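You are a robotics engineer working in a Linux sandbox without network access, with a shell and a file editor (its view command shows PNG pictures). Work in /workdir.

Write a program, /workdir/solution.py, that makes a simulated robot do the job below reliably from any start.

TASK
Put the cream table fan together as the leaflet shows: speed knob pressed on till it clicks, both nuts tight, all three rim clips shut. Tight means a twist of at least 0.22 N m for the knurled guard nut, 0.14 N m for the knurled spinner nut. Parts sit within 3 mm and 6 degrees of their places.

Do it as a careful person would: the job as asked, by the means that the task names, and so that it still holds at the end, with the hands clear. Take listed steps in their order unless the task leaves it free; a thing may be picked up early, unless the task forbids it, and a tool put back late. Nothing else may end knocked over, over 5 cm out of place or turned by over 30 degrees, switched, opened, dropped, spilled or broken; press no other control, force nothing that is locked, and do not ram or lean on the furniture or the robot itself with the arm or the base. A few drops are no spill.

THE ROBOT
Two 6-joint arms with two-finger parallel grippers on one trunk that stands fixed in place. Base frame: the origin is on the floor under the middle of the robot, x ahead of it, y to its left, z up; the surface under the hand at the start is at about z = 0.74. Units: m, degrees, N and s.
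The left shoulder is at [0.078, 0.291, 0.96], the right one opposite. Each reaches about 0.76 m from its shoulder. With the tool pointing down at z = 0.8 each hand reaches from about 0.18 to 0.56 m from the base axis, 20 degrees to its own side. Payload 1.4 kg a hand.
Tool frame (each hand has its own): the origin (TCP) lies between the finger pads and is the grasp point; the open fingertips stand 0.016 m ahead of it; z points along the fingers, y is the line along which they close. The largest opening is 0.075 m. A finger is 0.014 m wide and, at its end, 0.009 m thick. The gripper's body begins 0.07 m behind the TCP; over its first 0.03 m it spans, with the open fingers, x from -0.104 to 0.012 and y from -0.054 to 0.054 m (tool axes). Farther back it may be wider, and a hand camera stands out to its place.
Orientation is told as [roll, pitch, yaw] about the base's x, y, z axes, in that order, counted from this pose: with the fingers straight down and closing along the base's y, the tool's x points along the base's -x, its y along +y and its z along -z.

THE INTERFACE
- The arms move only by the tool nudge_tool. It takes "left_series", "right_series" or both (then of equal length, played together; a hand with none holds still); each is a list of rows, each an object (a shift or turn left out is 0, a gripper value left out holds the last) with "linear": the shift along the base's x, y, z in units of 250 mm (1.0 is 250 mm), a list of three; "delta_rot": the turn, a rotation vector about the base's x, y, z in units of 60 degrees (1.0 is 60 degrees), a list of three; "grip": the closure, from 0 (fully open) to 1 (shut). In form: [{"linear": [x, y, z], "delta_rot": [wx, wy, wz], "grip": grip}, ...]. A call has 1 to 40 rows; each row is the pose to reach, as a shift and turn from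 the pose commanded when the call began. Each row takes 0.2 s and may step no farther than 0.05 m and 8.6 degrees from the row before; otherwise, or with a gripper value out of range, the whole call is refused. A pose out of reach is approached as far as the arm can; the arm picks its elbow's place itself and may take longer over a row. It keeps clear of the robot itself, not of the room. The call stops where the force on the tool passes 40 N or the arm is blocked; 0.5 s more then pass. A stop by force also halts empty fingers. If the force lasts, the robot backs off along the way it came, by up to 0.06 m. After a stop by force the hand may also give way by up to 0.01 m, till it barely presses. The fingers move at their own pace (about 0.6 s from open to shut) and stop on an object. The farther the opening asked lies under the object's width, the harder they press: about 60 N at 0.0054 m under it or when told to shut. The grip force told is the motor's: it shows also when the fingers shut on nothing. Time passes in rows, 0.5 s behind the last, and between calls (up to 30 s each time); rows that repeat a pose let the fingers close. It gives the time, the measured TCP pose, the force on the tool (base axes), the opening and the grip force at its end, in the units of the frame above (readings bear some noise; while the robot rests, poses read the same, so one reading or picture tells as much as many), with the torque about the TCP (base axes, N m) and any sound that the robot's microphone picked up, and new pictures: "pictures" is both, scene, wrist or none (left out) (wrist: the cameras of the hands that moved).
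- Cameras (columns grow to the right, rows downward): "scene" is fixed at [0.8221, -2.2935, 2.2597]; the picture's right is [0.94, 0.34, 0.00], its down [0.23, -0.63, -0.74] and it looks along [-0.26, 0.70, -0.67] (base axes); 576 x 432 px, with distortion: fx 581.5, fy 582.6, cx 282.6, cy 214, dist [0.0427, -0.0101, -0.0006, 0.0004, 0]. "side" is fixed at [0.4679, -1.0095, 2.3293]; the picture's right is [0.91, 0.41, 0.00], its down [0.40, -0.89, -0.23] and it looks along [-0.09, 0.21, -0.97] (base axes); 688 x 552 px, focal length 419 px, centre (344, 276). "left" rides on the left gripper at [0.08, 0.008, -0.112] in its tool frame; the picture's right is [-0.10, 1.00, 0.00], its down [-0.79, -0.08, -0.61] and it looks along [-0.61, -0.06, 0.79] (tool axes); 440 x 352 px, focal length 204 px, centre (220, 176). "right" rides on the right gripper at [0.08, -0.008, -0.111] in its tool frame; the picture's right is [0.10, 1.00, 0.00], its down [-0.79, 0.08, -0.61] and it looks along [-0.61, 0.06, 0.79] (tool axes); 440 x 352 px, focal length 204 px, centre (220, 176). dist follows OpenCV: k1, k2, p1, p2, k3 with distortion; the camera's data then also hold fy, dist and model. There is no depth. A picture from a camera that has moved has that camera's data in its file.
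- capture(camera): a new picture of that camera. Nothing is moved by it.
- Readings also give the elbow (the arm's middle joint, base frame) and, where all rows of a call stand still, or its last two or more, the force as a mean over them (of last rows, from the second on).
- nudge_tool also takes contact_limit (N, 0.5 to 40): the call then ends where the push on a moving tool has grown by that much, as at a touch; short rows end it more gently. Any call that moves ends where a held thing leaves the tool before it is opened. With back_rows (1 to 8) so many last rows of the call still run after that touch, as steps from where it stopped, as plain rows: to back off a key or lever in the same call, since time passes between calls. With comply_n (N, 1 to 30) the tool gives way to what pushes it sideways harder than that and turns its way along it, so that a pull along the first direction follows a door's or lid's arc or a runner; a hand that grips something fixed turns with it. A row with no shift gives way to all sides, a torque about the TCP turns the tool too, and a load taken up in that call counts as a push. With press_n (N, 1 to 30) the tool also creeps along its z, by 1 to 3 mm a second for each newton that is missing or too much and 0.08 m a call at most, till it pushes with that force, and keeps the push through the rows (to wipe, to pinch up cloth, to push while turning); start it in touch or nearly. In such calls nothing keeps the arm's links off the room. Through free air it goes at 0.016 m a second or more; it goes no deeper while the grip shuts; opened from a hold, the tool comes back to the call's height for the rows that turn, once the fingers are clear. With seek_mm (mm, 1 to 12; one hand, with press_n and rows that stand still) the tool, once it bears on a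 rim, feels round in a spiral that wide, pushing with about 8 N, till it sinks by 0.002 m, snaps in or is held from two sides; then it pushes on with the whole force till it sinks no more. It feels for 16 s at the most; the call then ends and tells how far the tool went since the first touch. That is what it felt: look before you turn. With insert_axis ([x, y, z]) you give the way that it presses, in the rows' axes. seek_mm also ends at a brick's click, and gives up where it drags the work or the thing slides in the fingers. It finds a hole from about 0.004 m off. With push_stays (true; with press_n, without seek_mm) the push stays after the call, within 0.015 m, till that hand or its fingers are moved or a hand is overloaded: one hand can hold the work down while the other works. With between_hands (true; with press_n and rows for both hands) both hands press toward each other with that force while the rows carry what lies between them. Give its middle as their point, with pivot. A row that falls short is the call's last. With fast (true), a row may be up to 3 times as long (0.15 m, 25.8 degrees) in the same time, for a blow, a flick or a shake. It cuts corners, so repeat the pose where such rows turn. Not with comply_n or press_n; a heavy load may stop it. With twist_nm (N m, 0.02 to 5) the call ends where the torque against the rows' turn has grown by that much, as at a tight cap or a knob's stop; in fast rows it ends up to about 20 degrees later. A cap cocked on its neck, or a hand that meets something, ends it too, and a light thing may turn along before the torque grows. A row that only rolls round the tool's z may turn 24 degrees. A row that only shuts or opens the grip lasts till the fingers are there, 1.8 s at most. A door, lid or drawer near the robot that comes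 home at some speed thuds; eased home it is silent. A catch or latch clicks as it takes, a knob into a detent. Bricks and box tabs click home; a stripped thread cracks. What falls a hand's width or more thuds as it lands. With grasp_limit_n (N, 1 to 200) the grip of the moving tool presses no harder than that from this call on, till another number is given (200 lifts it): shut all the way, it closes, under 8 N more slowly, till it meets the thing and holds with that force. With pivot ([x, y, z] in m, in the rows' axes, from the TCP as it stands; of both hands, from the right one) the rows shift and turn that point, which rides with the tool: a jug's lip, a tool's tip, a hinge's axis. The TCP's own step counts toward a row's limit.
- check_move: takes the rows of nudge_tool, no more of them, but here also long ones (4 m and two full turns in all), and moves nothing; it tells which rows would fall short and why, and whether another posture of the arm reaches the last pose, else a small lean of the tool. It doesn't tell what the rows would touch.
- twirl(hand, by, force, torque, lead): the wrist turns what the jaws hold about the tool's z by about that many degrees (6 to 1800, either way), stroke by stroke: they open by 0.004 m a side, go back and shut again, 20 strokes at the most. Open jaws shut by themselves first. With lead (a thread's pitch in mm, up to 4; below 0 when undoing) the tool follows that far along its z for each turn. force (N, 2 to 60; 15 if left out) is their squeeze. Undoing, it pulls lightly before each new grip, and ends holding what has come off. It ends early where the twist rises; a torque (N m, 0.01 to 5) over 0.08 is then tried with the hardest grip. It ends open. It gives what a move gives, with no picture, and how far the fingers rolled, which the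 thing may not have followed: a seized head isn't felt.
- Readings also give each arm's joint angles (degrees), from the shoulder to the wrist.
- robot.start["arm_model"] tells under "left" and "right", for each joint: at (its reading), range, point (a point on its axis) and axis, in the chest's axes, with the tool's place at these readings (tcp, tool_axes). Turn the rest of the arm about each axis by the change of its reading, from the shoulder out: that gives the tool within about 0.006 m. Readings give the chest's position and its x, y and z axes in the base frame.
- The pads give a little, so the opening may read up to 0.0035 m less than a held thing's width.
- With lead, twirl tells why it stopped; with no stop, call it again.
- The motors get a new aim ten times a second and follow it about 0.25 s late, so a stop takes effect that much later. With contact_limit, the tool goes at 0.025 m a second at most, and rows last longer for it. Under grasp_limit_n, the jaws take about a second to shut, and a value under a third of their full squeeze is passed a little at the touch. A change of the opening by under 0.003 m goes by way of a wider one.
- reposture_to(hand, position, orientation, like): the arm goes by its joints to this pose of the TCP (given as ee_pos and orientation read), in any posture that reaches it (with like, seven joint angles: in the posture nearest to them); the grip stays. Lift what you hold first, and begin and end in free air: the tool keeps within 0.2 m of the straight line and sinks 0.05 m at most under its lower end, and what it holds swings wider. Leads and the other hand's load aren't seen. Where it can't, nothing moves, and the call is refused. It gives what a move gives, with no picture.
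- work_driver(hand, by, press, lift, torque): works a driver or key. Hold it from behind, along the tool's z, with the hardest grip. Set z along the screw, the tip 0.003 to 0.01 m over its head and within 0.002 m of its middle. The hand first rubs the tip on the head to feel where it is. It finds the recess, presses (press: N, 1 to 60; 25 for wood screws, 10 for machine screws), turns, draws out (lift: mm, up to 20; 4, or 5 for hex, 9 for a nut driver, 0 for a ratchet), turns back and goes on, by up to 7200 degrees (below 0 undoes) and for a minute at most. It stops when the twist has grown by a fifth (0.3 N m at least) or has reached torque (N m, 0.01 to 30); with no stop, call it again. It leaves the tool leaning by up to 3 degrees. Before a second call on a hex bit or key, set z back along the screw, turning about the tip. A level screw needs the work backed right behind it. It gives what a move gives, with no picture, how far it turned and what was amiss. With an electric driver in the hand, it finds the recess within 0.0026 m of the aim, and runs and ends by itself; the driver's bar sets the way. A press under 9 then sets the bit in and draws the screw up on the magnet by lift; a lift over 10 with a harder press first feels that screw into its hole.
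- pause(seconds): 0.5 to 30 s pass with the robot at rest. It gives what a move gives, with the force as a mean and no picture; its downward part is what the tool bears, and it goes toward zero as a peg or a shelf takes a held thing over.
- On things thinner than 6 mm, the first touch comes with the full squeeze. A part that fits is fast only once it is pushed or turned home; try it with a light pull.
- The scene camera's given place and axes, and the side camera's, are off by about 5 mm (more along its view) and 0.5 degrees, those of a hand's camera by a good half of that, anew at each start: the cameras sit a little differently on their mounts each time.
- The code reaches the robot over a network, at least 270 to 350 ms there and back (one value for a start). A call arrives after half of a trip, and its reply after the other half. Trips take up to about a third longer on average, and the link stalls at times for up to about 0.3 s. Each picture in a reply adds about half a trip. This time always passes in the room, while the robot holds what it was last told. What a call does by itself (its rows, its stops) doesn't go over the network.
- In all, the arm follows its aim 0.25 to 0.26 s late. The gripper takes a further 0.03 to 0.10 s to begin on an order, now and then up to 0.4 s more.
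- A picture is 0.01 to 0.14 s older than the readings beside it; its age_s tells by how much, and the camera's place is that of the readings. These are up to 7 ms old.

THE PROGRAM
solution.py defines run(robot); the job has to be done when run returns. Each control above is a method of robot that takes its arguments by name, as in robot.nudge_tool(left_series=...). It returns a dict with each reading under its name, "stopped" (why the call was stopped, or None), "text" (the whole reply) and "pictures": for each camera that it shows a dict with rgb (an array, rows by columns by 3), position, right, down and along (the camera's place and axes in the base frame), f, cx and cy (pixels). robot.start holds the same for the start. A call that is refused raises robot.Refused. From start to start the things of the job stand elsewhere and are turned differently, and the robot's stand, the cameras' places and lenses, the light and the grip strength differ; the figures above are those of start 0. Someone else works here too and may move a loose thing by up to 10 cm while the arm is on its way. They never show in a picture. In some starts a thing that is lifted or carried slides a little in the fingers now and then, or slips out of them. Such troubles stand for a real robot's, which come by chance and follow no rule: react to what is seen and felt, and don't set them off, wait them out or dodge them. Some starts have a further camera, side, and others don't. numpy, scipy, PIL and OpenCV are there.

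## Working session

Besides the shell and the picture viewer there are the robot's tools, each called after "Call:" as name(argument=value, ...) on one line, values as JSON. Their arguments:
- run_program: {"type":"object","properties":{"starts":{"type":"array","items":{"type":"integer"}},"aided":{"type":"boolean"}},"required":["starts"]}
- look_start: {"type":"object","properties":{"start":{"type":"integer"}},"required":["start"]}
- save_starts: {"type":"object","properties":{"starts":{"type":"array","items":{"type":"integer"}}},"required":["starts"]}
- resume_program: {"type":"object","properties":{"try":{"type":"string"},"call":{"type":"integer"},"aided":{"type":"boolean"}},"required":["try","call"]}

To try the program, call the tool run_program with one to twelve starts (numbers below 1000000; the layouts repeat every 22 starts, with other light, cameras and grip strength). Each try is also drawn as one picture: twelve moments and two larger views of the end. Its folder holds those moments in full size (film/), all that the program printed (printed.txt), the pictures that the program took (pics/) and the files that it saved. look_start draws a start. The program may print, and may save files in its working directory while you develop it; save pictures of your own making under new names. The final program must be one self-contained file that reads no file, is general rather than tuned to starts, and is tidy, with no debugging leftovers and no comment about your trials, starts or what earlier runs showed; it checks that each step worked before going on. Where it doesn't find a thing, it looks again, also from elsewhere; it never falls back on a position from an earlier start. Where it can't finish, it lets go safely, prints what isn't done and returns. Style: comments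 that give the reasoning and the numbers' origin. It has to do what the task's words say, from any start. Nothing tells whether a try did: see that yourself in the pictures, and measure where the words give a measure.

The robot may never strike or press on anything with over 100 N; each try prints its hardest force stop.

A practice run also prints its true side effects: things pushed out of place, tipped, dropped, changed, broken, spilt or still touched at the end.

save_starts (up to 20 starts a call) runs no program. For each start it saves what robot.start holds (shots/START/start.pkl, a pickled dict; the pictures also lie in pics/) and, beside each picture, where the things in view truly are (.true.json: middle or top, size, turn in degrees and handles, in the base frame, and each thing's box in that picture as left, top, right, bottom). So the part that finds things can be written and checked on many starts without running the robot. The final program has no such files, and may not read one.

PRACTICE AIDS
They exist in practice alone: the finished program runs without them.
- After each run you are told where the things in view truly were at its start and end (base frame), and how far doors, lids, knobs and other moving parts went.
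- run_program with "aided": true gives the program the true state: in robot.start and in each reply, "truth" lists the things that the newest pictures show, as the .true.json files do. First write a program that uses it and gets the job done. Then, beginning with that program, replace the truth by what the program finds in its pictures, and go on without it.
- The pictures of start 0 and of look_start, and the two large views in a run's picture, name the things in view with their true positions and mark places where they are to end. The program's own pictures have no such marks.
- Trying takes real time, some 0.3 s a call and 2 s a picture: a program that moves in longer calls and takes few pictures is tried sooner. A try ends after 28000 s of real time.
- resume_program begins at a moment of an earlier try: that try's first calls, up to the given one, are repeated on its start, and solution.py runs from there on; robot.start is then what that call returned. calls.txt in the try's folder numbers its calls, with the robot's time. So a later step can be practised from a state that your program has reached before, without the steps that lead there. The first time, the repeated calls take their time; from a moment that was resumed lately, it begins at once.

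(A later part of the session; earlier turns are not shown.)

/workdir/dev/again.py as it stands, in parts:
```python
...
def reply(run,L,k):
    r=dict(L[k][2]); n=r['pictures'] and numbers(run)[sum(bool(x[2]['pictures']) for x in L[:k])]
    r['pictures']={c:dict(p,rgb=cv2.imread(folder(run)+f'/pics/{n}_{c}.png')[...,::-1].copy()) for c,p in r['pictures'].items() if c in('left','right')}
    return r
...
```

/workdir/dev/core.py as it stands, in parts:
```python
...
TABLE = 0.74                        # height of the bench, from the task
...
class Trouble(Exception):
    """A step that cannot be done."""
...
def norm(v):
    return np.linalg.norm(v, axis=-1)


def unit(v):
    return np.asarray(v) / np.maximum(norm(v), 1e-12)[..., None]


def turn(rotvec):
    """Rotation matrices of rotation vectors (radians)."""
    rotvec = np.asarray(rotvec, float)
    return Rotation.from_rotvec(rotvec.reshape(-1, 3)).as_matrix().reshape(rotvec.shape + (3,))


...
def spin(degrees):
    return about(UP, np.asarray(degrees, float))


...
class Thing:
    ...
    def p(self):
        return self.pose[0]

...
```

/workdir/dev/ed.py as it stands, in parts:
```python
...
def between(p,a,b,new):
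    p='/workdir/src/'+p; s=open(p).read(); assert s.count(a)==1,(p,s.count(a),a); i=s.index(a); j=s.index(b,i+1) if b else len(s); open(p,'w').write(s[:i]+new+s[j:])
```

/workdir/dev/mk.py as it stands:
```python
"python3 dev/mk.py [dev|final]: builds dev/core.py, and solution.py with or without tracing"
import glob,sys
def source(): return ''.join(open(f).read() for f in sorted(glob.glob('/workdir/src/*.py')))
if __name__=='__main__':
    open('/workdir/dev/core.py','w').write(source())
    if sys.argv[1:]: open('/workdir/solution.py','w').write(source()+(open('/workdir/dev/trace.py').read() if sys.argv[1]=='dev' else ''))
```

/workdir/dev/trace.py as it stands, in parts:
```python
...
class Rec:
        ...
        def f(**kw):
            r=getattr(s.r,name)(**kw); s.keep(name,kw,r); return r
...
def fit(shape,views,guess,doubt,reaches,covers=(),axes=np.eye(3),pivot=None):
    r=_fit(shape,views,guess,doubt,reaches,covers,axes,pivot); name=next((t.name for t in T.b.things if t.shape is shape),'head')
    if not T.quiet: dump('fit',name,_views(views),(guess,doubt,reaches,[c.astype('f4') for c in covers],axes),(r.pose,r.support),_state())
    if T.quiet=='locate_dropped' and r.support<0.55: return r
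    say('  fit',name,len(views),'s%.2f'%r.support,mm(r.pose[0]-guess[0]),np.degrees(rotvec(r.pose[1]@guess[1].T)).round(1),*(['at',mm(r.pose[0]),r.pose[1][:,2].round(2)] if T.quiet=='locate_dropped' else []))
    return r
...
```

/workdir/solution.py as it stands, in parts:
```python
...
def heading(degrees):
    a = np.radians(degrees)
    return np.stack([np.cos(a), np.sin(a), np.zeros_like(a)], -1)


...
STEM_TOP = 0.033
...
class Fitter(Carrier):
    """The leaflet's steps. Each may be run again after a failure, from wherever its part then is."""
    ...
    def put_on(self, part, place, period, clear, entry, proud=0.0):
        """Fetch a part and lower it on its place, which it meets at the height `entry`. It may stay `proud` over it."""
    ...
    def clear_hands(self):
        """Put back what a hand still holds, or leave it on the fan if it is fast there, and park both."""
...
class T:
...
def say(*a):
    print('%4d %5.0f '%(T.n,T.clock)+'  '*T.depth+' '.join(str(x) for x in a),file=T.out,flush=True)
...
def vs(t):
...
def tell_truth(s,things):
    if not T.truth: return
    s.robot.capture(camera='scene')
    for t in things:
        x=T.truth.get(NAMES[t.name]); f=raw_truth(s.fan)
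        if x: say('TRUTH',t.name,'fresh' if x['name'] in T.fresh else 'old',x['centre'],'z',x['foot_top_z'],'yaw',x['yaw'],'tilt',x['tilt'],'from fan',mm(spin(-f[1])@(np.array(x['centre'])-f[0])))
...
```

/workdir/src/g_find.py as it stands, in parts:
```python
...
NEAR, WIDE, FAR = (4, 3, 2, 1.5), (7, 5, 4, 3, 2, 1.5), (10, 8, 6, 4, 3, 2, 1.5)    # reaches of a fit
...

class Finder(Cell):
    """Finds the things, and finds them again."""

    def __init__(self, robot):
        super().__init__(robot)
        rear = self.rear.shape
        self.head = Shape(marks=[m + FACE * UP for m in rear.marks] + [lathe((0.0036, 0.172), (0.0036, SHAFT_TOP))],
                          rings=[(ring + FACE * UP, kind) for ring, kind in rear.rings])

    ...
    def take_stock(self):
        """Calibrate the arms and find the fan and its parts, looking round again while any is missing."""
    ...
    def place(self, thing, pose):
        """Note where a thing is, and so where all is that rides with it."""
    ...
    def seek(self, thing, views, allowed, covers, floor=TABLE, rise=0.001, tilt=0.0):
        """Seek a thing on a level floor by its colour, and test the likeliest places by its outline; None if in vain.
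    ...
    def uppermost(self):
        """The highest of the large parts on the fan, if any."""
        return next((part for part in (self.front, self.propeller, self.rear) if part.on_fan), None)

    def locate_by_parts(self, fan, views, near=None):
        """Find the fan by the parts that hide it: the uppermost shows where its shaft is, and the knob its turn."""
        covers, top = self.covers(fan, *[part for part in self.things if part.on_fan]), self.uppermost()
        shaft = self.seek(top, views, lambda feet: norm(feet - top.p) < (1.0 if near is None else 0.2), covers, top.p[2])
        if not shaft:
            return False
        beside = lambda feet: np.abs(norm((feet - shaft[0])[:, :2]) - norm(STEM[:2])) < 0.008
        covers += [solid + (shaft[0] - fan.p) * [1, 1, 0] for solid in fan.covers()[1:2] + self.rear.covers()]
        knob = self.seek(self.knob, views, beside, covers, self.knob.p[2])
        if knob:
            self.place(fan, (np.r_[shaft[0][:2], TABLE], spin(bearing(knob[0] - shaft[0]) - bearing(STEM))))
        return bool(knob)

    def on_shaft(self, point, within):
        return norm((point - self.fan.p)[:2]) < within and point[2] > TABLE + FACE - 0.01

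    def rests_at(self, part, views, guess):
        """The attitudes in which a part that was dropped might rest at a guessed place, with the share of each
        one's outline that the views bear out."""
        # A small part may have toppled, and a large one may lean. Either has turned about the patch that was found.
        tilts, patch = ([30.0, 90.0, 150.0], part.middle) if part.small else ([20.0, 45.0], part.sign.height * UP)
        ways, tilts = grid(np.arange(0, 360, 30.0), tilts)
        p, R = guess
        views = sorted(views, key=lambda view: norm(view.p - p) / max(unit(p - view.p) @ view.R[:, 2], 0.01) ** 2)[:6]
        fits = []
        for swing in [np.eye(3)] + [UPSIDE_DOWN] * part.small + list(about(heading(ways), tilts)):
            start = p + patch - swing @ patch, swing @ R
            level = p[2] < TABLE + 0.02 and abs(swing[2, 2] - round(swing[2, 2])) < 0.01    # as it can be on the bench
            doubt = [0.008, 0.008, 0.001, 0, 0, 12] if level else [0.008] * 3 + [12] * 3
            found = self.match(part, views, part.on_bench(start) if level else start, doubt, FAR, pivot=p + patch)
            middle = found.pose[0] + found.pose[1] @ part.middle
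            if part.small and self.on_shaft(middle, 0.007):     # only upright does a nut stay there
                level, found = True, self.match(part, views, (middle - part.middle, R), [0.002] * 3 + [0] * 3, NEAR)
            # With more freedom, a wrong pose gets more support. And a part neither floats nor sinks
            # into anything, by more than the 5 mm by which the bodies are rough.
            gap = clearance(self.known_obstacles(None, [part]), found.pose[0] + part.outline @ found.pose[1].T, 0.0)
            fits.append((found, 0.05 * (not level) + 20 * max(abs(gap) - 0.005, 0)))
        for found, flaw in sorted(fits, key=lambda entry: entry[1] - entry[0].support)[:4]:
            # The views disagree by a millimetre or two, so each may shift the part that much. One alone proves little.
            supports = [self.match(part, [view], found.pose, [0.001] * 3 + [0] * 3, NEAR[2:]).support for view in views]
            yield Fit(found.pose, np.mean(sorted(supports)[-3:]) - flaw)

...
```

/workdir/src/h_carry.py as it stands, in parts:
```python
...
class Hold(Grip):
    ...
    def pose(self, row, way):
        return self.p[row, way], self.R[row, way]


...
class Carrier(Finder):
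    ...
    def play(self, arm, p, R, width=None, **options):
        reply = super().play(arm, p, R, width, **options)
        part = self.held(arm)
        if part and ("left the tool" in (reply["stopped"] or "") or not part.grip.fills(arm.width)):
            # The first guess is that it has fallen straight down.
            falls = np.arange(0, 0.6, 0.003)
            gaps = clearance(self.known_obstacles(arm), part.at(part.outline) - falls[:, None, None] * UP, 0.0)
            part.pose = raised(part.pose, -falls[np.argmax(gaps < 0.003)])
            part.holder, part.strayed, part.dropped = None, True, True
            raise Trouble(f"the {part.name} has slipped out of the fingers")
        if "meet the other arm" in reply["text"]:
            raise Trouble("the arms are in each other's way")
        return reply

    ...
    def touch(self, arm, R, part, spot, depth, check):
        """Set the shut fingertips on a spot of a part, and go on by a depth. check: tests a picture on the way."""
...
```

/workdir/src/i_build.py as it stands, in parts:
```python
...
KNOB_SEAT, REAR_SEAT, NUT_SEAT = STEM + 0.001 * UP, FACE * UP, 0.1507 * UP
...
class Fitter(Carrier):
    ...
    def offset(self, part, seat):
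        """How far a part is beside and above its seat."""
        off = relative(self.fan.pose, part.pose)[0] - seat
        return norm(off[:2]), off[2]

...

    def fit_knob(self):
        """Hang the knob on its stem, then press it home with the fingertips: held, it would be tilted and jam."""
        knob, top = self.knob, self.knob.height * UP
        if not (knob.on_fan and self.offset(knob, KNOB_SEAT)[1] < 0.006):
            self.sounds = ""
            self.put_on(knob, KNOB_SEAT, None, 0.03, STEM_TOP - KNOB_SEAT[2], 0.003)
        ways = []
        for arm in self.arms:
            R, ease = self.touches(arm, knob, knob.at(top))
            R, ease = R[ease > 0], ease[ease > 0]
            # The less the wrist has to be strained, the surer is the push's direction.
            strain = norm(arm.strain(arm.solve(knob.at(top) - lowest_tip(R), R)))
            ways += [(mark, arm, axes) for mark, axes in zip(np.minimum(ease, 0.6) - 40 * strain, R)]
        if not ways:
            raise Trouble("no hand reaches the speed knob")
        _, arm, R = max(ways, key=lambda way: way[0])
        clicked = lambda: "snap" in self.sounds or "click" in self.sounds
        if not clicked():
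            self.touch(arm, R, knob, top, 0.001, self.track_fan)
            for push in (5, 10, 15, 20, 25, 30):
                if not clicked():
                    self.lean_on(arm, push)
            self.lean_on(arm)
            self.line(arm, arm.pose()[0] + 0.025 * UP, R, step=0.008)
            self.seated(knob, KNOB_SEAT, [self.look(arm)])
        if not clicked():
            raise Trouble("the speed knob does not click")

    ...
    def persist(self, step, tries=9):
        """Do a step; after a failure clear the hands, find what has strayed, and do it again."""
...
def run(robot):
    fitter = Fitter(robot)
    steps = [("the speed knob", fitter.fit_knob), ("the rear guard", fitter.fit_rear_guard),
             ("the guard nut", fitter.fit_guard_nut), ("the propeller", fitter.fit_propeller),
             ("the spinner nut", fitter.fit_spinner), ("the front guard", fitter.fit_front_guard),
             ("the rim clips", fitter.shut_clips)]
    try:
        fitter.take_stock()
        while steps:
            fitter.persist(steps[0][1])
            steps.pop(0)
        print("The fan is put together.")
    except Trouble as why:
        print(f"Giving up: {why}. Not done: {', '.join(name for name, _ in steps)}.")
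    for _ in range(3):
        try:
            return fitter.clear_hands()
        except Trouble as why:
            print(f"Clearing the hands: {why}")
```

```bash
cd /workdir && cp -r src dev/old/src_050b && python3 - <<'E'
import sys; sys.path.insert(0,'dev'); from ed import *
between('g_find.py','    def locate_by_parts(','    def on_shaft(','''    def locate_by_parts(self, fan, views, near=None):
        """Find the fan under the parts that hide it: the uppermost shows where its shaft is, and its base the turn."""
        top, reach = self.uppermost(), 1.0 if near is None else 0.2
        covers = self.covers(fan, *[part for part in self.things if part.on_fan])
        shaft = self.seek(top, views, lambda feet: norm(feet - top.p) < reach, covers, top.p[2])
        if shaft:
            self.place(fan, (np.r_[shaft[0][:2], TABLE], fan.pose[1]))
            views, covers = closest(views, fan.p, 8), self.covers(fan, self.knob)
            fits = [fit(fan.shape, views, (fan.p, spin(yaw)), [0.001] * 3 + [0, 0, 5], FAR[1:], covers)
                    for yaw in np.arange(0, 360, 10.0)]
            self.place(fan, max(fits, key=lambda f: f.support).pose)
        return bool(shaft)

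''')
sub('g_find.py','''        views = sorted(views, key=lambda view: norm(view.p - p) / max(unit(p - view.p) @ view.R[:, 2], 0.01) ** 2)[:6]
''','''        views = closest(views, p, 6)
''')
sub('g_find.py','''class Finder(Cell):''','''def closest(views, point, count):
    """The views that show a point from nearest by, and most squarely."""
    return sorted(views, key=lambda v: norm(v.p - point) / max(unit(point - v.p) @ v.R[:, 2], 0.01) ** 2)[:count]


class Finder(Cell):''')
sub('h_carry.py','''        if "meet the other arm" in reply["text"]:''','''        if "pop" in self.sounds:    # the knob has come off its catch, and its click no longer counts
            self.sounds = ""
            if part is not self.knob:
                self.fan.strayed = self.knob.strayed = self.knob.dropped = True
                raise Trouble("a jolt has sprung the speed knob off")
        if "meet the other arm" in reply["text"]:''')
sub('i_build.py','''    def fit_knob(self):''','''    def clicked(self):
        return "snap" in self.sounds or "click" in self.sounds

    def fit_knob(self):''')
sub('i_build.py','''        if not (knob.on_fan and self.offset(knob, KNOB_SEAT)[1] < 0.006):
''','''        beside, above = self.offset(knob, KNOB_SEAT)
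        if not (knob.on_fan and above < 0.006 and (beside < 0.005 or self.clicked())):
''')
sub('i_build.py','''        clicked = lambda: "snap" in self.sounds or "click" in self.sounds
        if not clicked():
            self.touch(arm, R, knob, top, 0.001, self.track_fan)
            for push in (5, 10, 15, 20, 25, 30):
                if not clicked():''','''        if not self.clicked():
            self.touch(arm, R, knob, top, 0.001, self.track_fan)
            for push in (5, 10, 15, 20, 25, 30):
                if not self.clicked():''')
sub('i_build.py','''        if not clicked():
            raise Trouble("the speed knob does not click")''','''        if not self.clicked():
            raise Trouble("the speed knob does not click")''')
sub('i_build.py','''    steps = [("the speed knob", fitter.fit_knob), ("the rear guard", fitter.fit_rear_guard),
             ("the guard nut", fitter.fit_guard_nut), ("the propeller", fitter.fit_propeller),
             ("the spinner nut", fitter.fit_spinner), ("the front guard", fitter.fit_front_guard),
             ("the rim clips", fitter.shut_clips)]
    try:
        fitter.take_stock()
        while steps:
            fitter.persist(steps[0][1])
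            steps.pop(0)
''','''    knob = "the speed knob", fitter.fit_knob
    steps = [knob, ("the rear guard", fitter.fit_rear_guard), ("the guard nut", fitter.fit_guard_nut),
             ("the propeller", fitter.fit_propeller), ("the spinner nut", fitter.fit_spinner),
             ("the front guard", fitter.fit_front_guard), ("the rim clips", fitter.shut_clips)]
    try:
        fitter.take_stock()
        while steps:
            fitter.persist(steps[0][1])
            steps.pop(0)
            if not fitter.clicked():    # the knob has sprung off meanwhile
                steps.insert(0, knob)
''')
E
awk 'length>120 {print FILENAME": "FNR}' src/*.py; python3 dev/mk.py; cat dev/trace.py; cat dev/gym.py | head -80
```

```text
# ======== development tracing (not part of the final program)
import pickle as _pickle, time as _time, traceback as _tb
NAMES={'fan':'cream table fan','speed knob':'speed knob','rear guard':'rear guard','guard nut':'knurled guard nut','propeller':'blue propeller','spinner nut':'knurled spinner nut','front guard':'front guard'}
np.set_printoptions(linewidth=220,suppress=True,precision=3)
def mm(v): return (np.asarray(v,float)*1000).round(1)
class T:
    out=None; depth=0; n=0; clock=0; truth={}; fresh=set(); frame=None; b=None; hook=None
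def say(*a):
    print('%4d %5.0f '%(T.n,T.clock)+'  '*T.depth+' '.join(str(x) for x in a),file=T.out,flush=True)
def extra(r):
    return ' | '.join(l for l in r['text'].split('\n') if l.strip() and not l.startswith(('left_','right_','chest','clock','left joints','right joints','truth')))[:300]
class Rec:
    def __init__(s,robot,file):
        s.r=robot; s.Refused=robot.Refused; s.start=robot.start; s.f=file; T.n=-1; s.keep('start',{},s.start)
    def keep(s,name,kw,r):
        T.n+=1; T.clock=r.get('clock',T.clock)
        if s.f:
            d=dict(r); d['pictures']={c:{k:v for k,v in p.items() if k!='rgb'} for c,p in (r.get('pictures') or {}).items()}
            _pickle.dump((name,kw,d),s.f); s.f.flush()
        t=r.get('truth') or []
        if isinstance(t,dict): t=t.get('things',[])
        T.fresh=(T.fresh if name=='capture' else set())|({x['name'] for x in t} if r.get('pictures') else set())
        for x in t: T.truth[x['name']]=x
        if name=='nudge_tool':
            e=extra(r); h='left' if 'left_series' in kw else 'right'
            if e or r['stopped']: say('!!',h,r['stopped'],'|',e,'F',r[h+'_wrist_force'],'T',r[h+'_torque'])
        if T.hook: T.hook()
    def __getattr__(s,name):
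        def f(**kw):
            r=getattr(s.r,name)(**kw); s.keep(name,kw,r); return r
        return f
def raw_truth(t):
    x=T.truth.get(NAMES[t.name])
    if not x: return None
    c=np.array(x['centre'])
    if t.name=='fan': c=c+0.03*heading(x['yaw']+90)
    return np.r_[c[:2],x['foot_top_z'][0]],x['yaw']+(6 if t.name=='propeller' else 0),x['tilt']
def true_of(t):
    r=raw_truth(t)
    if r is None or T.frame is None: return None
    a,s=T.frame; return spin(a)@r[0]+s,r[1]+a,r[2]
def vs(t):
    if t.pose is None: return 'None'
    s='%s y%.1f t%.1f'%(mm(t.p),t.yaw,t.tilt); r=true_of(t)
    if r and NAMES[t.name] in T.fresh:
        s+=' err%s'%mm(t.p-r[0])+(' y%.1f'%wrap(t.yaw-r[1],t.period) if t.period else '')+' tt%s'%r[2]
        f=T.b.fan
        if t is not f and NAMES['fan'] in T.truth and norm((t.p-f.p)[:2])<0.12 and (t.holder or t.on_fan):
            a,c=raw_truth(t),raw_truth(f); s+=' | on fan %s true %s y%.0f'%(mm(relative(f.pose,t.pose)[0]),mm(spin(-c[1])@(a[0]-c[0])),a[1]-c[1])
    return s
def brief(x):
    if isinstance(x,(Thing,Arm)): return x.name
    if isinstance(x,Plan): return 'Plan(%.2f %s row%d way%d turn%d)'%(x.mark,x.arm and x.arm.name,x.row,x.way,x.turned)
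    if isinstance(x,Drag): return 'Drag(%.2f %s %s %s)'%(x.mark,x.arm.name,mm(x.spot[:2]),mm(x.hubs[-1]-x.hubs[0]))
    if isinstance(x,(float,np.floating)): return '%.4g'%x
    if isinstance(x,np.ndarray): return str(x) if x.size<4 else '.'
    if isinstance(x,View): return 'v'
    if isinstance(x,dict): return 'stopped' if x.get('stopped') else '{}'
    if isinstance(x,(tuple,list)): return '('+','.join(map(brief,x[:7]))+')'
    if callable(x): return 'f'
    return str(x)
def traced(name,enter=False,more=None):
    if not hasattr(Fitter,name): return
    f=getattr(Fitter,name)
    def g(s,*a,**k):
        head=name+'('+','.join(map(brief,a))+')'; t0=_time.process_time()
        if enter: say(head); T.depth+=1
        try: r=f(s,*a,**k)
        except Trouble as e:
            T.depth-=enter; say('XX',name,e); raise
        T.depth-=enter; dt=_time.process_time()-t0
        if not enter or r is not None or more: say('=' if enter else head,'->',brief(r),more(s,r,*a) if more else '','cpu%.0f'%dt if dt>3 else '')
        return r
    g.__name__=name; setattr(Fitter,name,g)
for n in 'fit_knob fit_rear_guard fit_guard_nut fit_propeller fit_spinner fit_front_guard shut_clips clear_hands look_ahead fetch pick relay set_down drag find_again bring align lower feel_in lift_off put_on start_nut find_clips is_shut turn_front push_clip pick_out put_back touch shift make_room'.split(): traced(n,True)
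for n in 'plan_drag watch settle seated measure_nut stroke_ease pusher'.split(): traced(n)
for n in 'confirm locate locate_dropped'.split(): traced(n,more=lambda s,r,t,*a:vs(t))
traced('refit',more=lambda s,r,t,*a:vs(t))
traced('track_fan',more=lambda s,r,*a:vs(s.fan))
traced('track_load',more=lambda s,r,arm,*a:vs(s.held(arm)))
traced('grip',more=lambda s,r,arm,*a:'w%s F%s'%(mm(arm.width),r[arm.name+'_grasp_force']))
traced('swing',more=lambda s,r,arm,*a:'T%s az%.0f'%(r[arm.name+'_torque'],bearing(arm.pose()[1][:,1])-90))
traced('track_clips',more=lambda s,r,*a:vs(s.front))
traced('lean_on',more=lambda s,r,arm,*a:'p%s F%s'%(mm(arm.pose()[0]),r[arm.name+'_wrist_force']))
traced('go',more=lambda s,r,arm,pose:'off%s lag%s'%(mm(arm.pose()[0]-pose[0]),mm(arm.aim[0]-arm.read[0])))
def _stock(s,r):
    if T.truth:
        ts=[t for t in s.things if raw_truth(t)]; A=np.array([raw_truth(t)[0] for t in ts]); B=np.array([t.p for t in ts]); a,b=A-A.mean(0),B-B.mean(0)
        ang=np.degrees(np.arctan2(np.cross(a,b)[:,2].sum(),(a*b)[:,:2].sum())); T.frame=ang,B.mean(0)-spin(ang)@A.mean(0); T.fresh=set(NAMES.values())
        say('frame',ang.round(2),mm(T.frame[1]))
    for t in s.things: say(t.name,vs(t))
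    return ''
traced('take_stock',True,_stock)
_fit=fit
_rd=relief_distance
def relief_distance(top):
    np.save('clutter.npy',top.astype('u1')); return _rd(top)
def dump(*x):
    if T.dump: _pickle.dump((T.n,)+x,T.dump); T.dump.flush()
def _state():
    b=T.b; ch=lambda c:(c.home,c.limits,c.points,c.axes,c.tcp,c.frame)
    return dict(things={t.name:(t.pose,t.holder and t.holder.name,t.in_hand,t.on_fan,t.strayed) for t in b.things},arms=[(ch(a.levelled),a.errors,a.q,a.trailing,a.read,a.width) for a in b.arms],
                truth=dict(T.truth),fresh=set(T.fresh),frame=T.frame,area=b.area)
def _views(views): return [{**{k:x for k,x in v.__dict__.items() if k in('q','trailing','width','read_tool','f','centre','read','p','R','n')},'hand':v.arm.name,'others':[o.astype('f4') for o in v.others]} for v in views]
_look=Fitter.look
def _l(s,arm):
    v=_look(s,arm); v.n=T.n; return v
Fitter.look=_l
def _quiet(name):
    f=getattr(Fitter,name)
    def g(s,thing,views,*a,**k):
        dump('locate',thing.name,_views(views),a,k,_state(),None); T.quiet=name
        try: return f(s,thing,views,*a,**k)
        finally: T.quiet=False
    setattr(Fitter,name,g)
_quiet('locate'); _quiet('locate_dropped')
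T.dump=None; T.quiet=False
def fit(shape,views,guess,doubt,reaches,covers=(),axes=np.eye(3),pivot=None):
    r=_fit(shape,views,guess,doubt,reaches,covers,axes,pivot); name=next((t.name for t in T.b.things if t.shape is shape),'head')
    if not T.quiet: dump('fit',name,_views(views),(guess,doubt,reaches,[c.astype('f4') for c in covers],axes),(r.pose,r.support),_state())
    if T.quiet=='locate_dropped' and r.support<0.55: return r
    say('  fit',name,len(views),'s%.2f'%r.support,mm(r.pose[0]-guess[0]),np.degrees(rotvec(r.pose[1]@guess[1].T)).round(1),*(['at',mm(r.pose[0]),r.pose[1][:,2].round(2)] if T.quiet=='locate_dropped' else []))
    return r
def tell_truth(s,things):
    if not T.truth: return
    s.robot.capture(camera='scene')
    for t in things:
        x=T.truth.get(NAMES[t.name]); f=raw_truth(s.fan)
        if x: say('TRUTH',t.name,'fresh' if x['name'] in T.fresh else 'old',x['centre'],'z',x['foot_top_z'],'yaw',x['yaw'],'tilt',x['tilt'],'from fan',mm(spin(-f[1])@(np.array(x['centre'])-f[0])))
_clear=Fitter.clear_hands
def _cl(s):
    tell_truth(s,[t for t in s.things if t.strayed or t.holder]); return _clear(s)
_cl.__name__='clear_hands'; Fitter.clear_hands=_cl
class Enough(BaseException): pass
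_again=Fitter.find_again
def _ag(s,thing):
    try:
        _again(s,thing); say('FOUND',thing.name,mm(thing.at(thing.height/2*UP)),'tilt %.0f'%thing.tilt,'from fan',mm(relative(s.fan.pose,(thing.at(thing.height/2*UP),np.eye(3)))[0])); tell_truth(s,[thing])
    except Trouble:
        T.lost+=1
        if T.truth and T.lost>=LOST:
            tell_truth(s,[thing]); raise Enough
        raise
T.lost=0; LOST=2
Fitter.find_again=_ag
_init=Fitter.__init__
def _i(s,robot): T.b=s; _init(s,robot)
Fitter.__init__=_i
def stop_after(name):
    f=getattr(Fitter,name)
    def g(s,*a):
        try: f(s,*a)
        finally: raise Enough
    g.__name__=name; setattr(Fitter,name,g)
_run=run
def run(robot):
    T.out=open('trace.txt','w'); T.dump=open('dump.pkl','wb'); t0=_time.time()
    try: _run(Rec(robot,open('log.pkl','wb')))
    except Enough: print('ended early: lost')
    finally: print('calls',T.n,'clock',T.clock,'real %.0f cpu %.0f'%(_time.time()-t0,_time.process_time()))
_ta=tab_angle
def tab_angle(view,pose,clip,covers):
    r=_ta(view,pose,clip,covers); h=pose[0]+pose[1]@spin(clip)@HINGE; t=''
    if T.frame:
        a,sh=T.frame; d,n=min((norm(spin(a)@np.array(x['pivot'])+sh-h),n) for n,x in T.truth.items() if 'clip' in n); t='true %s %s'%(T.truth[n]['now'],n in T.fresh)
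    say('TAB',clip,view.arm.name,'sight',(spin(-clip)@pose[1].T@unit(h-view.p)).round(2),'d%.2f'%norm(h-view.p),'angle %d alike %.2f'%r,t); dump('view',('check',clip,'side'),_views([view]),None,None,_state())
    return r
_tr=Fitter.trace; _pc=Fitter.push_clip; T.clip=None
def _t(s,arm,p,R,**k):
    r=_tr(s,arm,p,R,**k)
    if T.clip is not None and len(p) in(1,7):
        p,R=arm.pose(); say('KNUCKLE',mm(spin(-T.clip)@relative(s.front.pose,(p+R@KNUCKLE,np.eye(3)))[0]-HINGE),'F',r[arm.name+'_wrist_force'])
    return r
def _p(s,clip,reach):
    T.clip=clip
    try: return _pc(s,clip,reach)
    finally: T.clip=None
Fitter.trace=_t; Fitter.push_clip=_p

# ======== practice: let parts fall at random moments of their carries
class Skip(BaseException): pass
LOST=99
_rec=Rec.__getattr__
T.drops={}; T.rowgrip=None; T.count=None; T.open=None; T.bad=0
_bplay=Body.play
_cplay=Carrier.play
def _drop(s,arm,p,R,k):
    part=s.held(arm); T.count=None; T.drops[part.name]-=1; T.rowgrip=k,max(0,1-(arm.width+0.006)/OPEN); T.open=part; T.bad=0
    j=np.minimum(np.arange(k+3),len(p)-1); r=_bplay(s,arm,p[j],R[j]); say('DROPPED',part.name,'at',mm(part.p),'from fan',mm(relative(s.fan.pose,part.pose)[0]),r.get('heard'))
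    part.grip=Grip(0.2); _cplay(s,arm,p[j[-1:]],R[j[-1:]],None if part is s.rear else 0.0)
def _dplay(s,arm,p,R,width=None,**o):
    if s.held(arm) and T.count is not None:
        if T.count<len(p): _drop(s,arm,p,R,T.count)
        T.count-=len(p)
    return _cplay(s,arm,p,R,width,**o)
Fitter.play=_dplay
def _drec(s,name):
    f=_rec(s,name)
    def g(**kw):
        if T.rowgrip and name=='nudge_tool':
            k,grip=T.rowgrip; T.rowgrip=None
            for row in (kw.get('left_series') or kw['right_series'])[k:]: row['grip']=grip
        return f(**kw)
    return g
Rec.__getattr__=_drec
_bring=Fitter.bring
def _db(s,arm,*a):
    part=s.held(arm)
    if T.open: say('RESULT ok',part.name); T.open=None
    if not T.drops.get(part.name):
        if part.small: raise Skip
        return _bring(s,arm,*a)
    T.count=int(T.rng.integers(2,75))
    try:
        _bring(s,arm,*a); _drop(s,arm,np.array([arm.aim[0]]),np.array([arm.aim[1]]),0)
    finally: T.count=None
Fitter.bring=_db
_fa=Fitter.find_again
def _dfa(s,thing):
    x=T.truth.get(NAMES[thing.name]); T.bad+=1
    if x['centre'][2]<0.6 or T.bad>5 or (x['tilt']>120 and not thing.small): raise Skip
    try: return _fa(s,thing)
    except Trouble: T.bad+=2; raise
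Fitter.find_again=_dfa
def _gym(robot):
    s=Fitter(robot); s.take_stock()
    for part,step in ((s.knob,s.fit_knob),(s.rear,s.fit_rear_guard),(s.nut,s.fit_guard_nut),(s.propeller,s.fit_propeller),(s.spinner,s.fit_spinner),(s.front,s.fit_front_guard)):
        if not T.drops[part.name] and part not in (s.rear,s.propeller): continue
        try: s.persist(step,9)
        except (Skip,Trouble): pass
        if T.open:
            tell_truth(s,[part]); say('RESULT failed',part.name); T.open=None
            if not part.small: return
            x=T.truth[NAMES[part.name]]; a,sh=T.frame
            if not part.holder: part.pose,part.strayed=(spin(a)@x['centre']+sh-part.middle,np.eye(3)),False
            if norm((part.p-s.fan.p)[:2])<0.09 and part.p[2]>0.87: return
        try: s.clear_hands()
        except Trouble: return
_run=_gym; _run2=run
def run(robot):
    seed=int(abs(robot.start['pictures']['scene']['position'][0])*1e5); T.rng=np.random.default_rng(seed)
    T.drops=PLAN(T.rng); print(T.drops); _run2(robot)
```

```bash
cd /workdir && cat > dev/gym_pop.py <<'E'


# ======== practice: the knob hangs loose, a pop is faked in the nut's first stroke, and the fan's pose is forgotten
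T.stage=0; LOST=4
_fk=Fitter.fit_knob
def _loose(s):
    if T.stage==0:
        s.put_on(s.knob,KNOB_SEAT,None,0.03,STEM_TOP-KNOB_SEAT[2],0.003)
        say('LOOSE; heard',repr(s.sounds)); s.sounds='snap'; T.stage=1
    else:
        _fk(s); tell_truth(s,[s.knob,s.fan]); say('RESULT knob on again'); s.clear_hands(); raise Enough
_loose.__name__='fit_knob'; Fitter.fit_knob=_loose
_sw=Fitter.swing
def _swing(s,*a,**k):
    if T.stage==1: s.sounds+='pop'; T.stage=2
    return _sw(s,*a,**k)
Fitter.swing=_swing
_fa=Fitter.find_again
def _fa2(s,thing):
    if T.stage==2 and thing is s.fan:
        r=s.random; s.place(s.fan,(s.fan.p+0.02*heading(r.uniform(0,360)),s.fan.pose[1]@spin(r.uniform(-25,25)))); s.fan.strayed=True; T.stage=3
    _fa(s,thing); say('NOW',thing.name,vs(thing))
Fitter.find_again=_fa2
_gn=Fitter.fit_guard_nut
def _nut(s):
    if T.stage<3: _gn(s)
_nut.__name__='fit_guard_nut'; Fitter.fit_guard_nut=_nut
E
python3 dev/mk.py dev && cat dev/gym_pop.py >> solution.py && python3 -c "import ast;ast.parse(open('solution.py').read())"
```

```text
(no output)
```

Call:
run_program(starts=[360,352,355,361], aided=true)

```text
start 360: the program ran to its end; ended at 641 s after 269 calls; force stops 0; side effects: none; picture: runs/051_start360/film.png
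truly, at the start (base frame, m): cream table fan middle [0.454, -0.101, 0.841], turned -45.0 degrees; rear guard middle [0.576, -0.224, 0.757], turned -49.0 degrees; blue propeller middle [0.715, -0.079, 0.753], turned -146.0 degrees; front guard middle [0.306, 0.073, 0.768], turned -43.0 degrees; speed knob middle [0.563, 0.124, 0.749], turned 90.0 degrees; knurled guard nut middle [0.544, 0.032, 0.747], turned 151.0 degrees; knurled spinner nut middle [0.341, 0.264, 0.749], turned 7.0 degrees; back rim clip middle [0.377, 0.148, 0.748], turned to 110.0 degrees (shut 0.0, open 110.0); left rim clip middle [0.206, 0.097, 0.748], turned to 110.0 degrees (shut 0.0, open 110.0); red test lead middle [0.181, 0.207, 0.742]; red plug middle [0.288, 0.285, 0.746], turned -45.0 degrees; red plug middle [0.26, 0.314, 0.746], turned -45.0 degrees; right rim clip middle [0.336, -0.026, 0.748], turned to 110.0 degrees (shut 0.0, open 110.0); yellow plug middle [0.232, 0.342, 0.746], turned -45.0 degrees; yellow test lead middle [0.124, 0.263, 0.742]
truly, at the end (base frame, m): cream table fan middle [0.454, -0.1, 0.841], turned -45.0 degrees; rear guard middle [0.475, -0.079, 0.907], turned -45.0 degrees; blue propeller middle [0.715, -0.079, 0.753], turned -146.0 degrees; front guard middle [0.306, 0.073, 0.768], turned -43.0 degrees; speed knob middle [0.406, -0.148, 0.773], turned 125.0 degrees; knurled guard nut middle [0.475, -0.079, 0.906], turned 169.0 degrees; knurled spinner nut middle [0.341, 0.264, 0.749], turned 7.0 degrees; yellow test lead middle [0.124, 0.263, 0.742]; red test lead middle [0.181, 0.207, 0.742]
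truly, parts that move: back rim clip turns from 0 (shut) to 110 (open) degrees: 110 at the start, 110 to 110 on the way, 110 at the end; left rim clip turns from 0 (shut) to 110 (open) degrees: 110 at the start, 110 to 110 on the way, 110 at the end; right rim clip turns from 0 (shut) to 110 (open) degrees: 110 at the start, 110 to 110 on the way, 110 at the end
fit_guard_nut: a jolt has sprung the speed knob off
ended early: lost
calls 269 clock 641.1 real 441 cpu 78

start 352: the program ran to its end; ended at 1798 s after 698 calls; force stops 0; side effects: none; picture: runs/051_start352/film.png
truly, at the start (base frame, m): cream table fan middle [0.427, -0.075, 0.841], turned -42.0 degrees; rear guard middle [0.579, -0.272, 0.757], turned 65.0 degrees; blue propeller middle [0.656, -0.028, 0.753], turned -130.0 degrees; front guard middle [0.278, 0.076, 0.768], turned -47.0 degrees; speed knob middle [0.425, 0.197, 0.749], turned 43.0 degrees; knurled guard nut middle [0.489, 0.157, 0.747], turned 158.0 degrees; knurled spinner nut middle [0.571, 0.14, 0.749], turned -159.0 degrees; back rim clip middle [0.353, 0.147, 0.748], turned to 110.0 degrees (shut 0.0, open 110.0); right rim clip middle [0.302, -0.025, 0.748], turned to 110.0 degrees (shut 0.0, open 110.0); left rim clip middle [0.179, 0.105, 0.748], turned to 110.0 degrees (shut 0.0, open 110.0); red plug middle [0.288, 0.285, 0.746], turned -45.0 degrees; red test lead middle [0.181, 0.207, 0.742]; red plug middle [0.26, 0.314, 0.746], turned -45.0 degrees; yellow plug middle [0.232, 0.342, 0.746], turned -45.0 degrees; yellow test lead middle [0.124, 0.263, 0.742]; yellow plug middle [0.203, 0.37, 0.746], turned -45.0 degrees
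truly, at the end (base frame, m): cream table fan middle [0.427, -0.075, 0.841], turned -42.0 degrees; rear guard middle [0.448, -0.053, 0.907], turned 138.0 degrees; blue propeller middle [0.656, -0.028, 0.753], turned -130.0 degrees; front guard middle [0.278, 0.076, 0.768], turned -47.0 degrees; speed knob middle [0.382, -0.126, 0.773], turned 60.0 degrees; knurled guard nut middle [0.448, -0.053, 0.906], turned 1.0 degrees; knurled spinner nut middle [0.571, 0.14, 0.749], turned -159.0 degrees; yellow plug middle [0.232, 0.342, 0.746], turned -45.0 degrees; red plug middle [0.26, 0.314, 0.746], turned -45.0 degrees; yellow plug middle [0.203, 0.37, 0.746], turned -45.0 degrees; red test lead middle [0.181, 0.207, 0.742]; back rim clip middle [0.353, 0.147, 0.748], turned to 110.0 degrees (shut 0.0, open 110.0)
truly, parts that move: back rim clip turns from 0 (shut) to 110 (open) degrees: 110 at the start, 110 to 110 on the way, 110 at the end; right rim clip turns from 0 (shut) to 110 (open) degrees: 110 at the start, 110 to 110 on the way, 110 at the end; left rim clip turns from 0 (shut) to 110 (open) degrees: 110 at the start, 110 to 110 on the way, 110 at the end
fit_guard_nut: a jolt has sprung the speed knob off
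fit_knob: the left hand was stopped in row 9 (left hand): the arm was blocked (hand on something outside); the commanded pose is now the measured one
fit_knob: the speed knob does not click
fit_knob: the speed knob does not click
fit_knob: the speed knob does not click
fit_knob: the fan is not where it was
fit_knob: the fan is not where it was
fit_knob: the left hand was stopped in row 9 (left hand): the arm was blocked (hand on something outside); the commanded pose is now the measured one
fit_knob: the fan is not where it was
fit_knob: the left hand was stopped in row 9 (left hand): the arm was blocked (hand on something outside); the commanded pose is now the measured one
Giving up: the left hand was stopped in row 9 (left hand): the arm was blocked (hand on something outside); the commanded pose is now the measured one. Not done: the speed knob, the propeller, the spinner nut, the front guard, the rim clips.
calls 698 clock 1797.8 real 1193 cpu 250

start 355: the program ran to its end; ended at 1485 s after 661 calls; force stops 0; side effects: none; picture: runs/051_start355/film.png
truly, at the start (base frame, m): cream table fan middle [0.535, -0.164, 0.841], turned -45.0 degrees; rear guard middle [0.655, -0.289, 0.757], turned -47.0 degrees; blue propeller middle [0.722, -0.064, 0.753], turned -39.0 degrees; front guard middle [0.429, -0.015, 0.768], turned -48.0 degrees; speed knob middle [0.527, 0.216, 0.749], turned 91.0 degrees; knurled guard nut middle [0.627, 0.046, 0.747], turned 55.0 degrees; knurled spinner nut middle [0.448, 0.167, 0.749], turned -102.0 degrees; black plug middle [0.189, 0.384, 0.746], turned -45.0 degrees; black plug middle [0.161, 0.413, 0.746], turned -45.0 degrees; red plug middle [0.217, 0.356, 0.746], turned -45.0 degrees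; red plug middle [0.246, 0.328, 0.746], turned -45.0 degrees; red plug middle [0.104, 0.469, 0.746], turned -45.0 degrees; yellow plug middle [0.274, 0.299, 0.746], turned -45.0 degrees; yellow plug middle [0.076, 0.497, 0.746], turned -45.0 degrees; yellow plug middle [0.302, 0.271, 0.746], turned -45.0 degrees; yellow plug middle [0.048, 0.526, 0.746], turned -45.0 degrees
truly, at the end (base frame, m): cream table fan middle [0.535, -0.164, 0.841], turned -45.0 degrees; rear guard middle [0.557, -0.143, 0.907], turned -45.0 degrees; blue propeller middle [0.722, -0.064, 0.753], turned -39.0 degrees; front guard middle [0.429, -0.015, 0.768], turned -48.0 degrees; speed knob middle [0.488, -0.212, 0.774], turned 148.0 degrees; knurled guard nut middle [0.556, -0.143, 0.906], turned 39.0 degrees; knurled spinner nut middle [0.448, 0.167, 0.749], turned -102.0 degrees; yellow plug middle [0.302, 0.271, 0.746], turned -45.0 degrees; red plug middle [0.331, 0.243, 0.746], turned -45.0 degrees; red plug middle [0.359, 0.214, 0.746], turned -45.0 degrees; red test lead middle [0.139, 0.249, 0.742]; red plug middle [0.104, 0.469, 0.746], turned -45.0 degrees; yellow test lead middle [0.195, 0.193, 0.742]; yellow plug middle [0.076, 0.497, 0.746], turned -45.0 degrees; red test lead middle [0.252, 0.136, 0.742]; yellow plug middle [0.048, 0.526, 0.746], turned -45.0 degrees
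truly, parts that move: left rim clip turns from 0 (shut) to 110 (open) degrees: 110 at the start, 110 to 110 on the way, 110 at the end; back rim clip turns from 0 (shut) to 110 (open) degrees: 110 at the start, 110 to 110 on the way, 110 at the end; right rim clip turns from 0 (shut) to 110 (open) degrees: 110 at the start, 110 to 110 on the way, 110 at the end
fit_knob: the speed knob is not where it was
fit_guard_nut: a jolt has sprung the speed knob off
fit_guard_nut: the fan is not to be seen
fit_guard_nut: the fan is not to be seen
fit_guard_nut: the fan is not to be seen
ended early: lost
calls 661 clock 1458.2 real 952 cpu 184

start 361: the program ran to its end; ended at 604 s after 254 calls; force stops 0; side effects: none; picture: runs/051_start361/film.png
truly, at the start (base frame, m): cream table fan middle [0.472, -0.109, 0.841], turned -48.0 degrees; rear guard middle [0.616, -0.252, 0.757], turned -46.0 degrees; blue propeller middle [0.736, -0.099, 0.753], turned 19.0 degrees; front guard middle [0.354, 0.04, 0.768], turned -37.0 degrees; speed knob middle [0.641, 0.082, 0.749], turned -30.0 degrees; knurled guard nut middle [0.471, 0.143, 0.747], turned -168.0 degrees; knurled spinner nut middle [0.509, 0.221, 0.749], turned -82.0 degrees; red test lead middle [0.217, 0.171, 0.742]; red plug middle [0.323, 0.25, 0.746], turned -45.0 degrees; left rim clip middle [0.252, 0.054, 0.748], turned to 110.0 degrees (shut 0.0, open 110.0); red plug middle [0.295, 0.278, 0.746], turned -45.0 degrees; back rim clip middle [0.417, 0.122, 0.748], turned to 110.0 degrees (shut 0.0, open 110.0); yellow plug middle [0.267, 0.306, 0.746], turned -45.0 degrees; yellow test lead middle [0.16, 0.228, 0.742]; yellow plug middle [0.239, 0.335, 0.746], turned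 -45.0 degrees; right rim clip middle [0.394, -0.055, 0.748], turned to 110.0 degrees (shut 0.0, open 110.0)
truly, at the end (base frame, m): cream table fan middle [0.471, -0.109, 0.841], turned -49.0 degrees; rear guard middle [0.494, -0.089, 0.907], turned -49.0 degrees; blue propeller middle [0.736, -0.099, 0.753], turned 19.0 degrees; front guard middle [0.354, 0.04, 0.768], turned -37.0 degrees; speed knob middle [0.42, -0.154, 0.773], turned -48.0 degrees; knurled guard nut middle [0.494, -0.089, 0.906], turned 104.0 degrees; knurled spinner nut middle [0.509, 0.221, 0.749], turned -82.0 degrees; red plug middle [0.182, 0.391, 0.746], turned -45.0 degrees; yellow test lead middle [0.16, 0.228, 0.742]; red test lead middle [0.217, 0.171, 0.742]; right rim clip middle [0.394, -0.055, 0.748], turned to 110.0 degrees (shut 0.0, open 110.0)
truly, parts that move: left rim clip turns from 0 (shut) to 110 (open) degrees: 110 at the start, 110 to 110 on the way, 110 at the end; back rim clip turns from 0 (shut) to 110 (open) degrees: 110 at the start, 110 to 110 on the way, 110 at the end; right rim clip turns from 0 (shut) to 110 (open) degrees: 110 at the start, 110 to 110 on the way, 110 at the end
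fit_guard_nut: a jolt has sprung the speed knob off
ended early: lost
calls 254 clock 603.4 real 415 cpu 73
```

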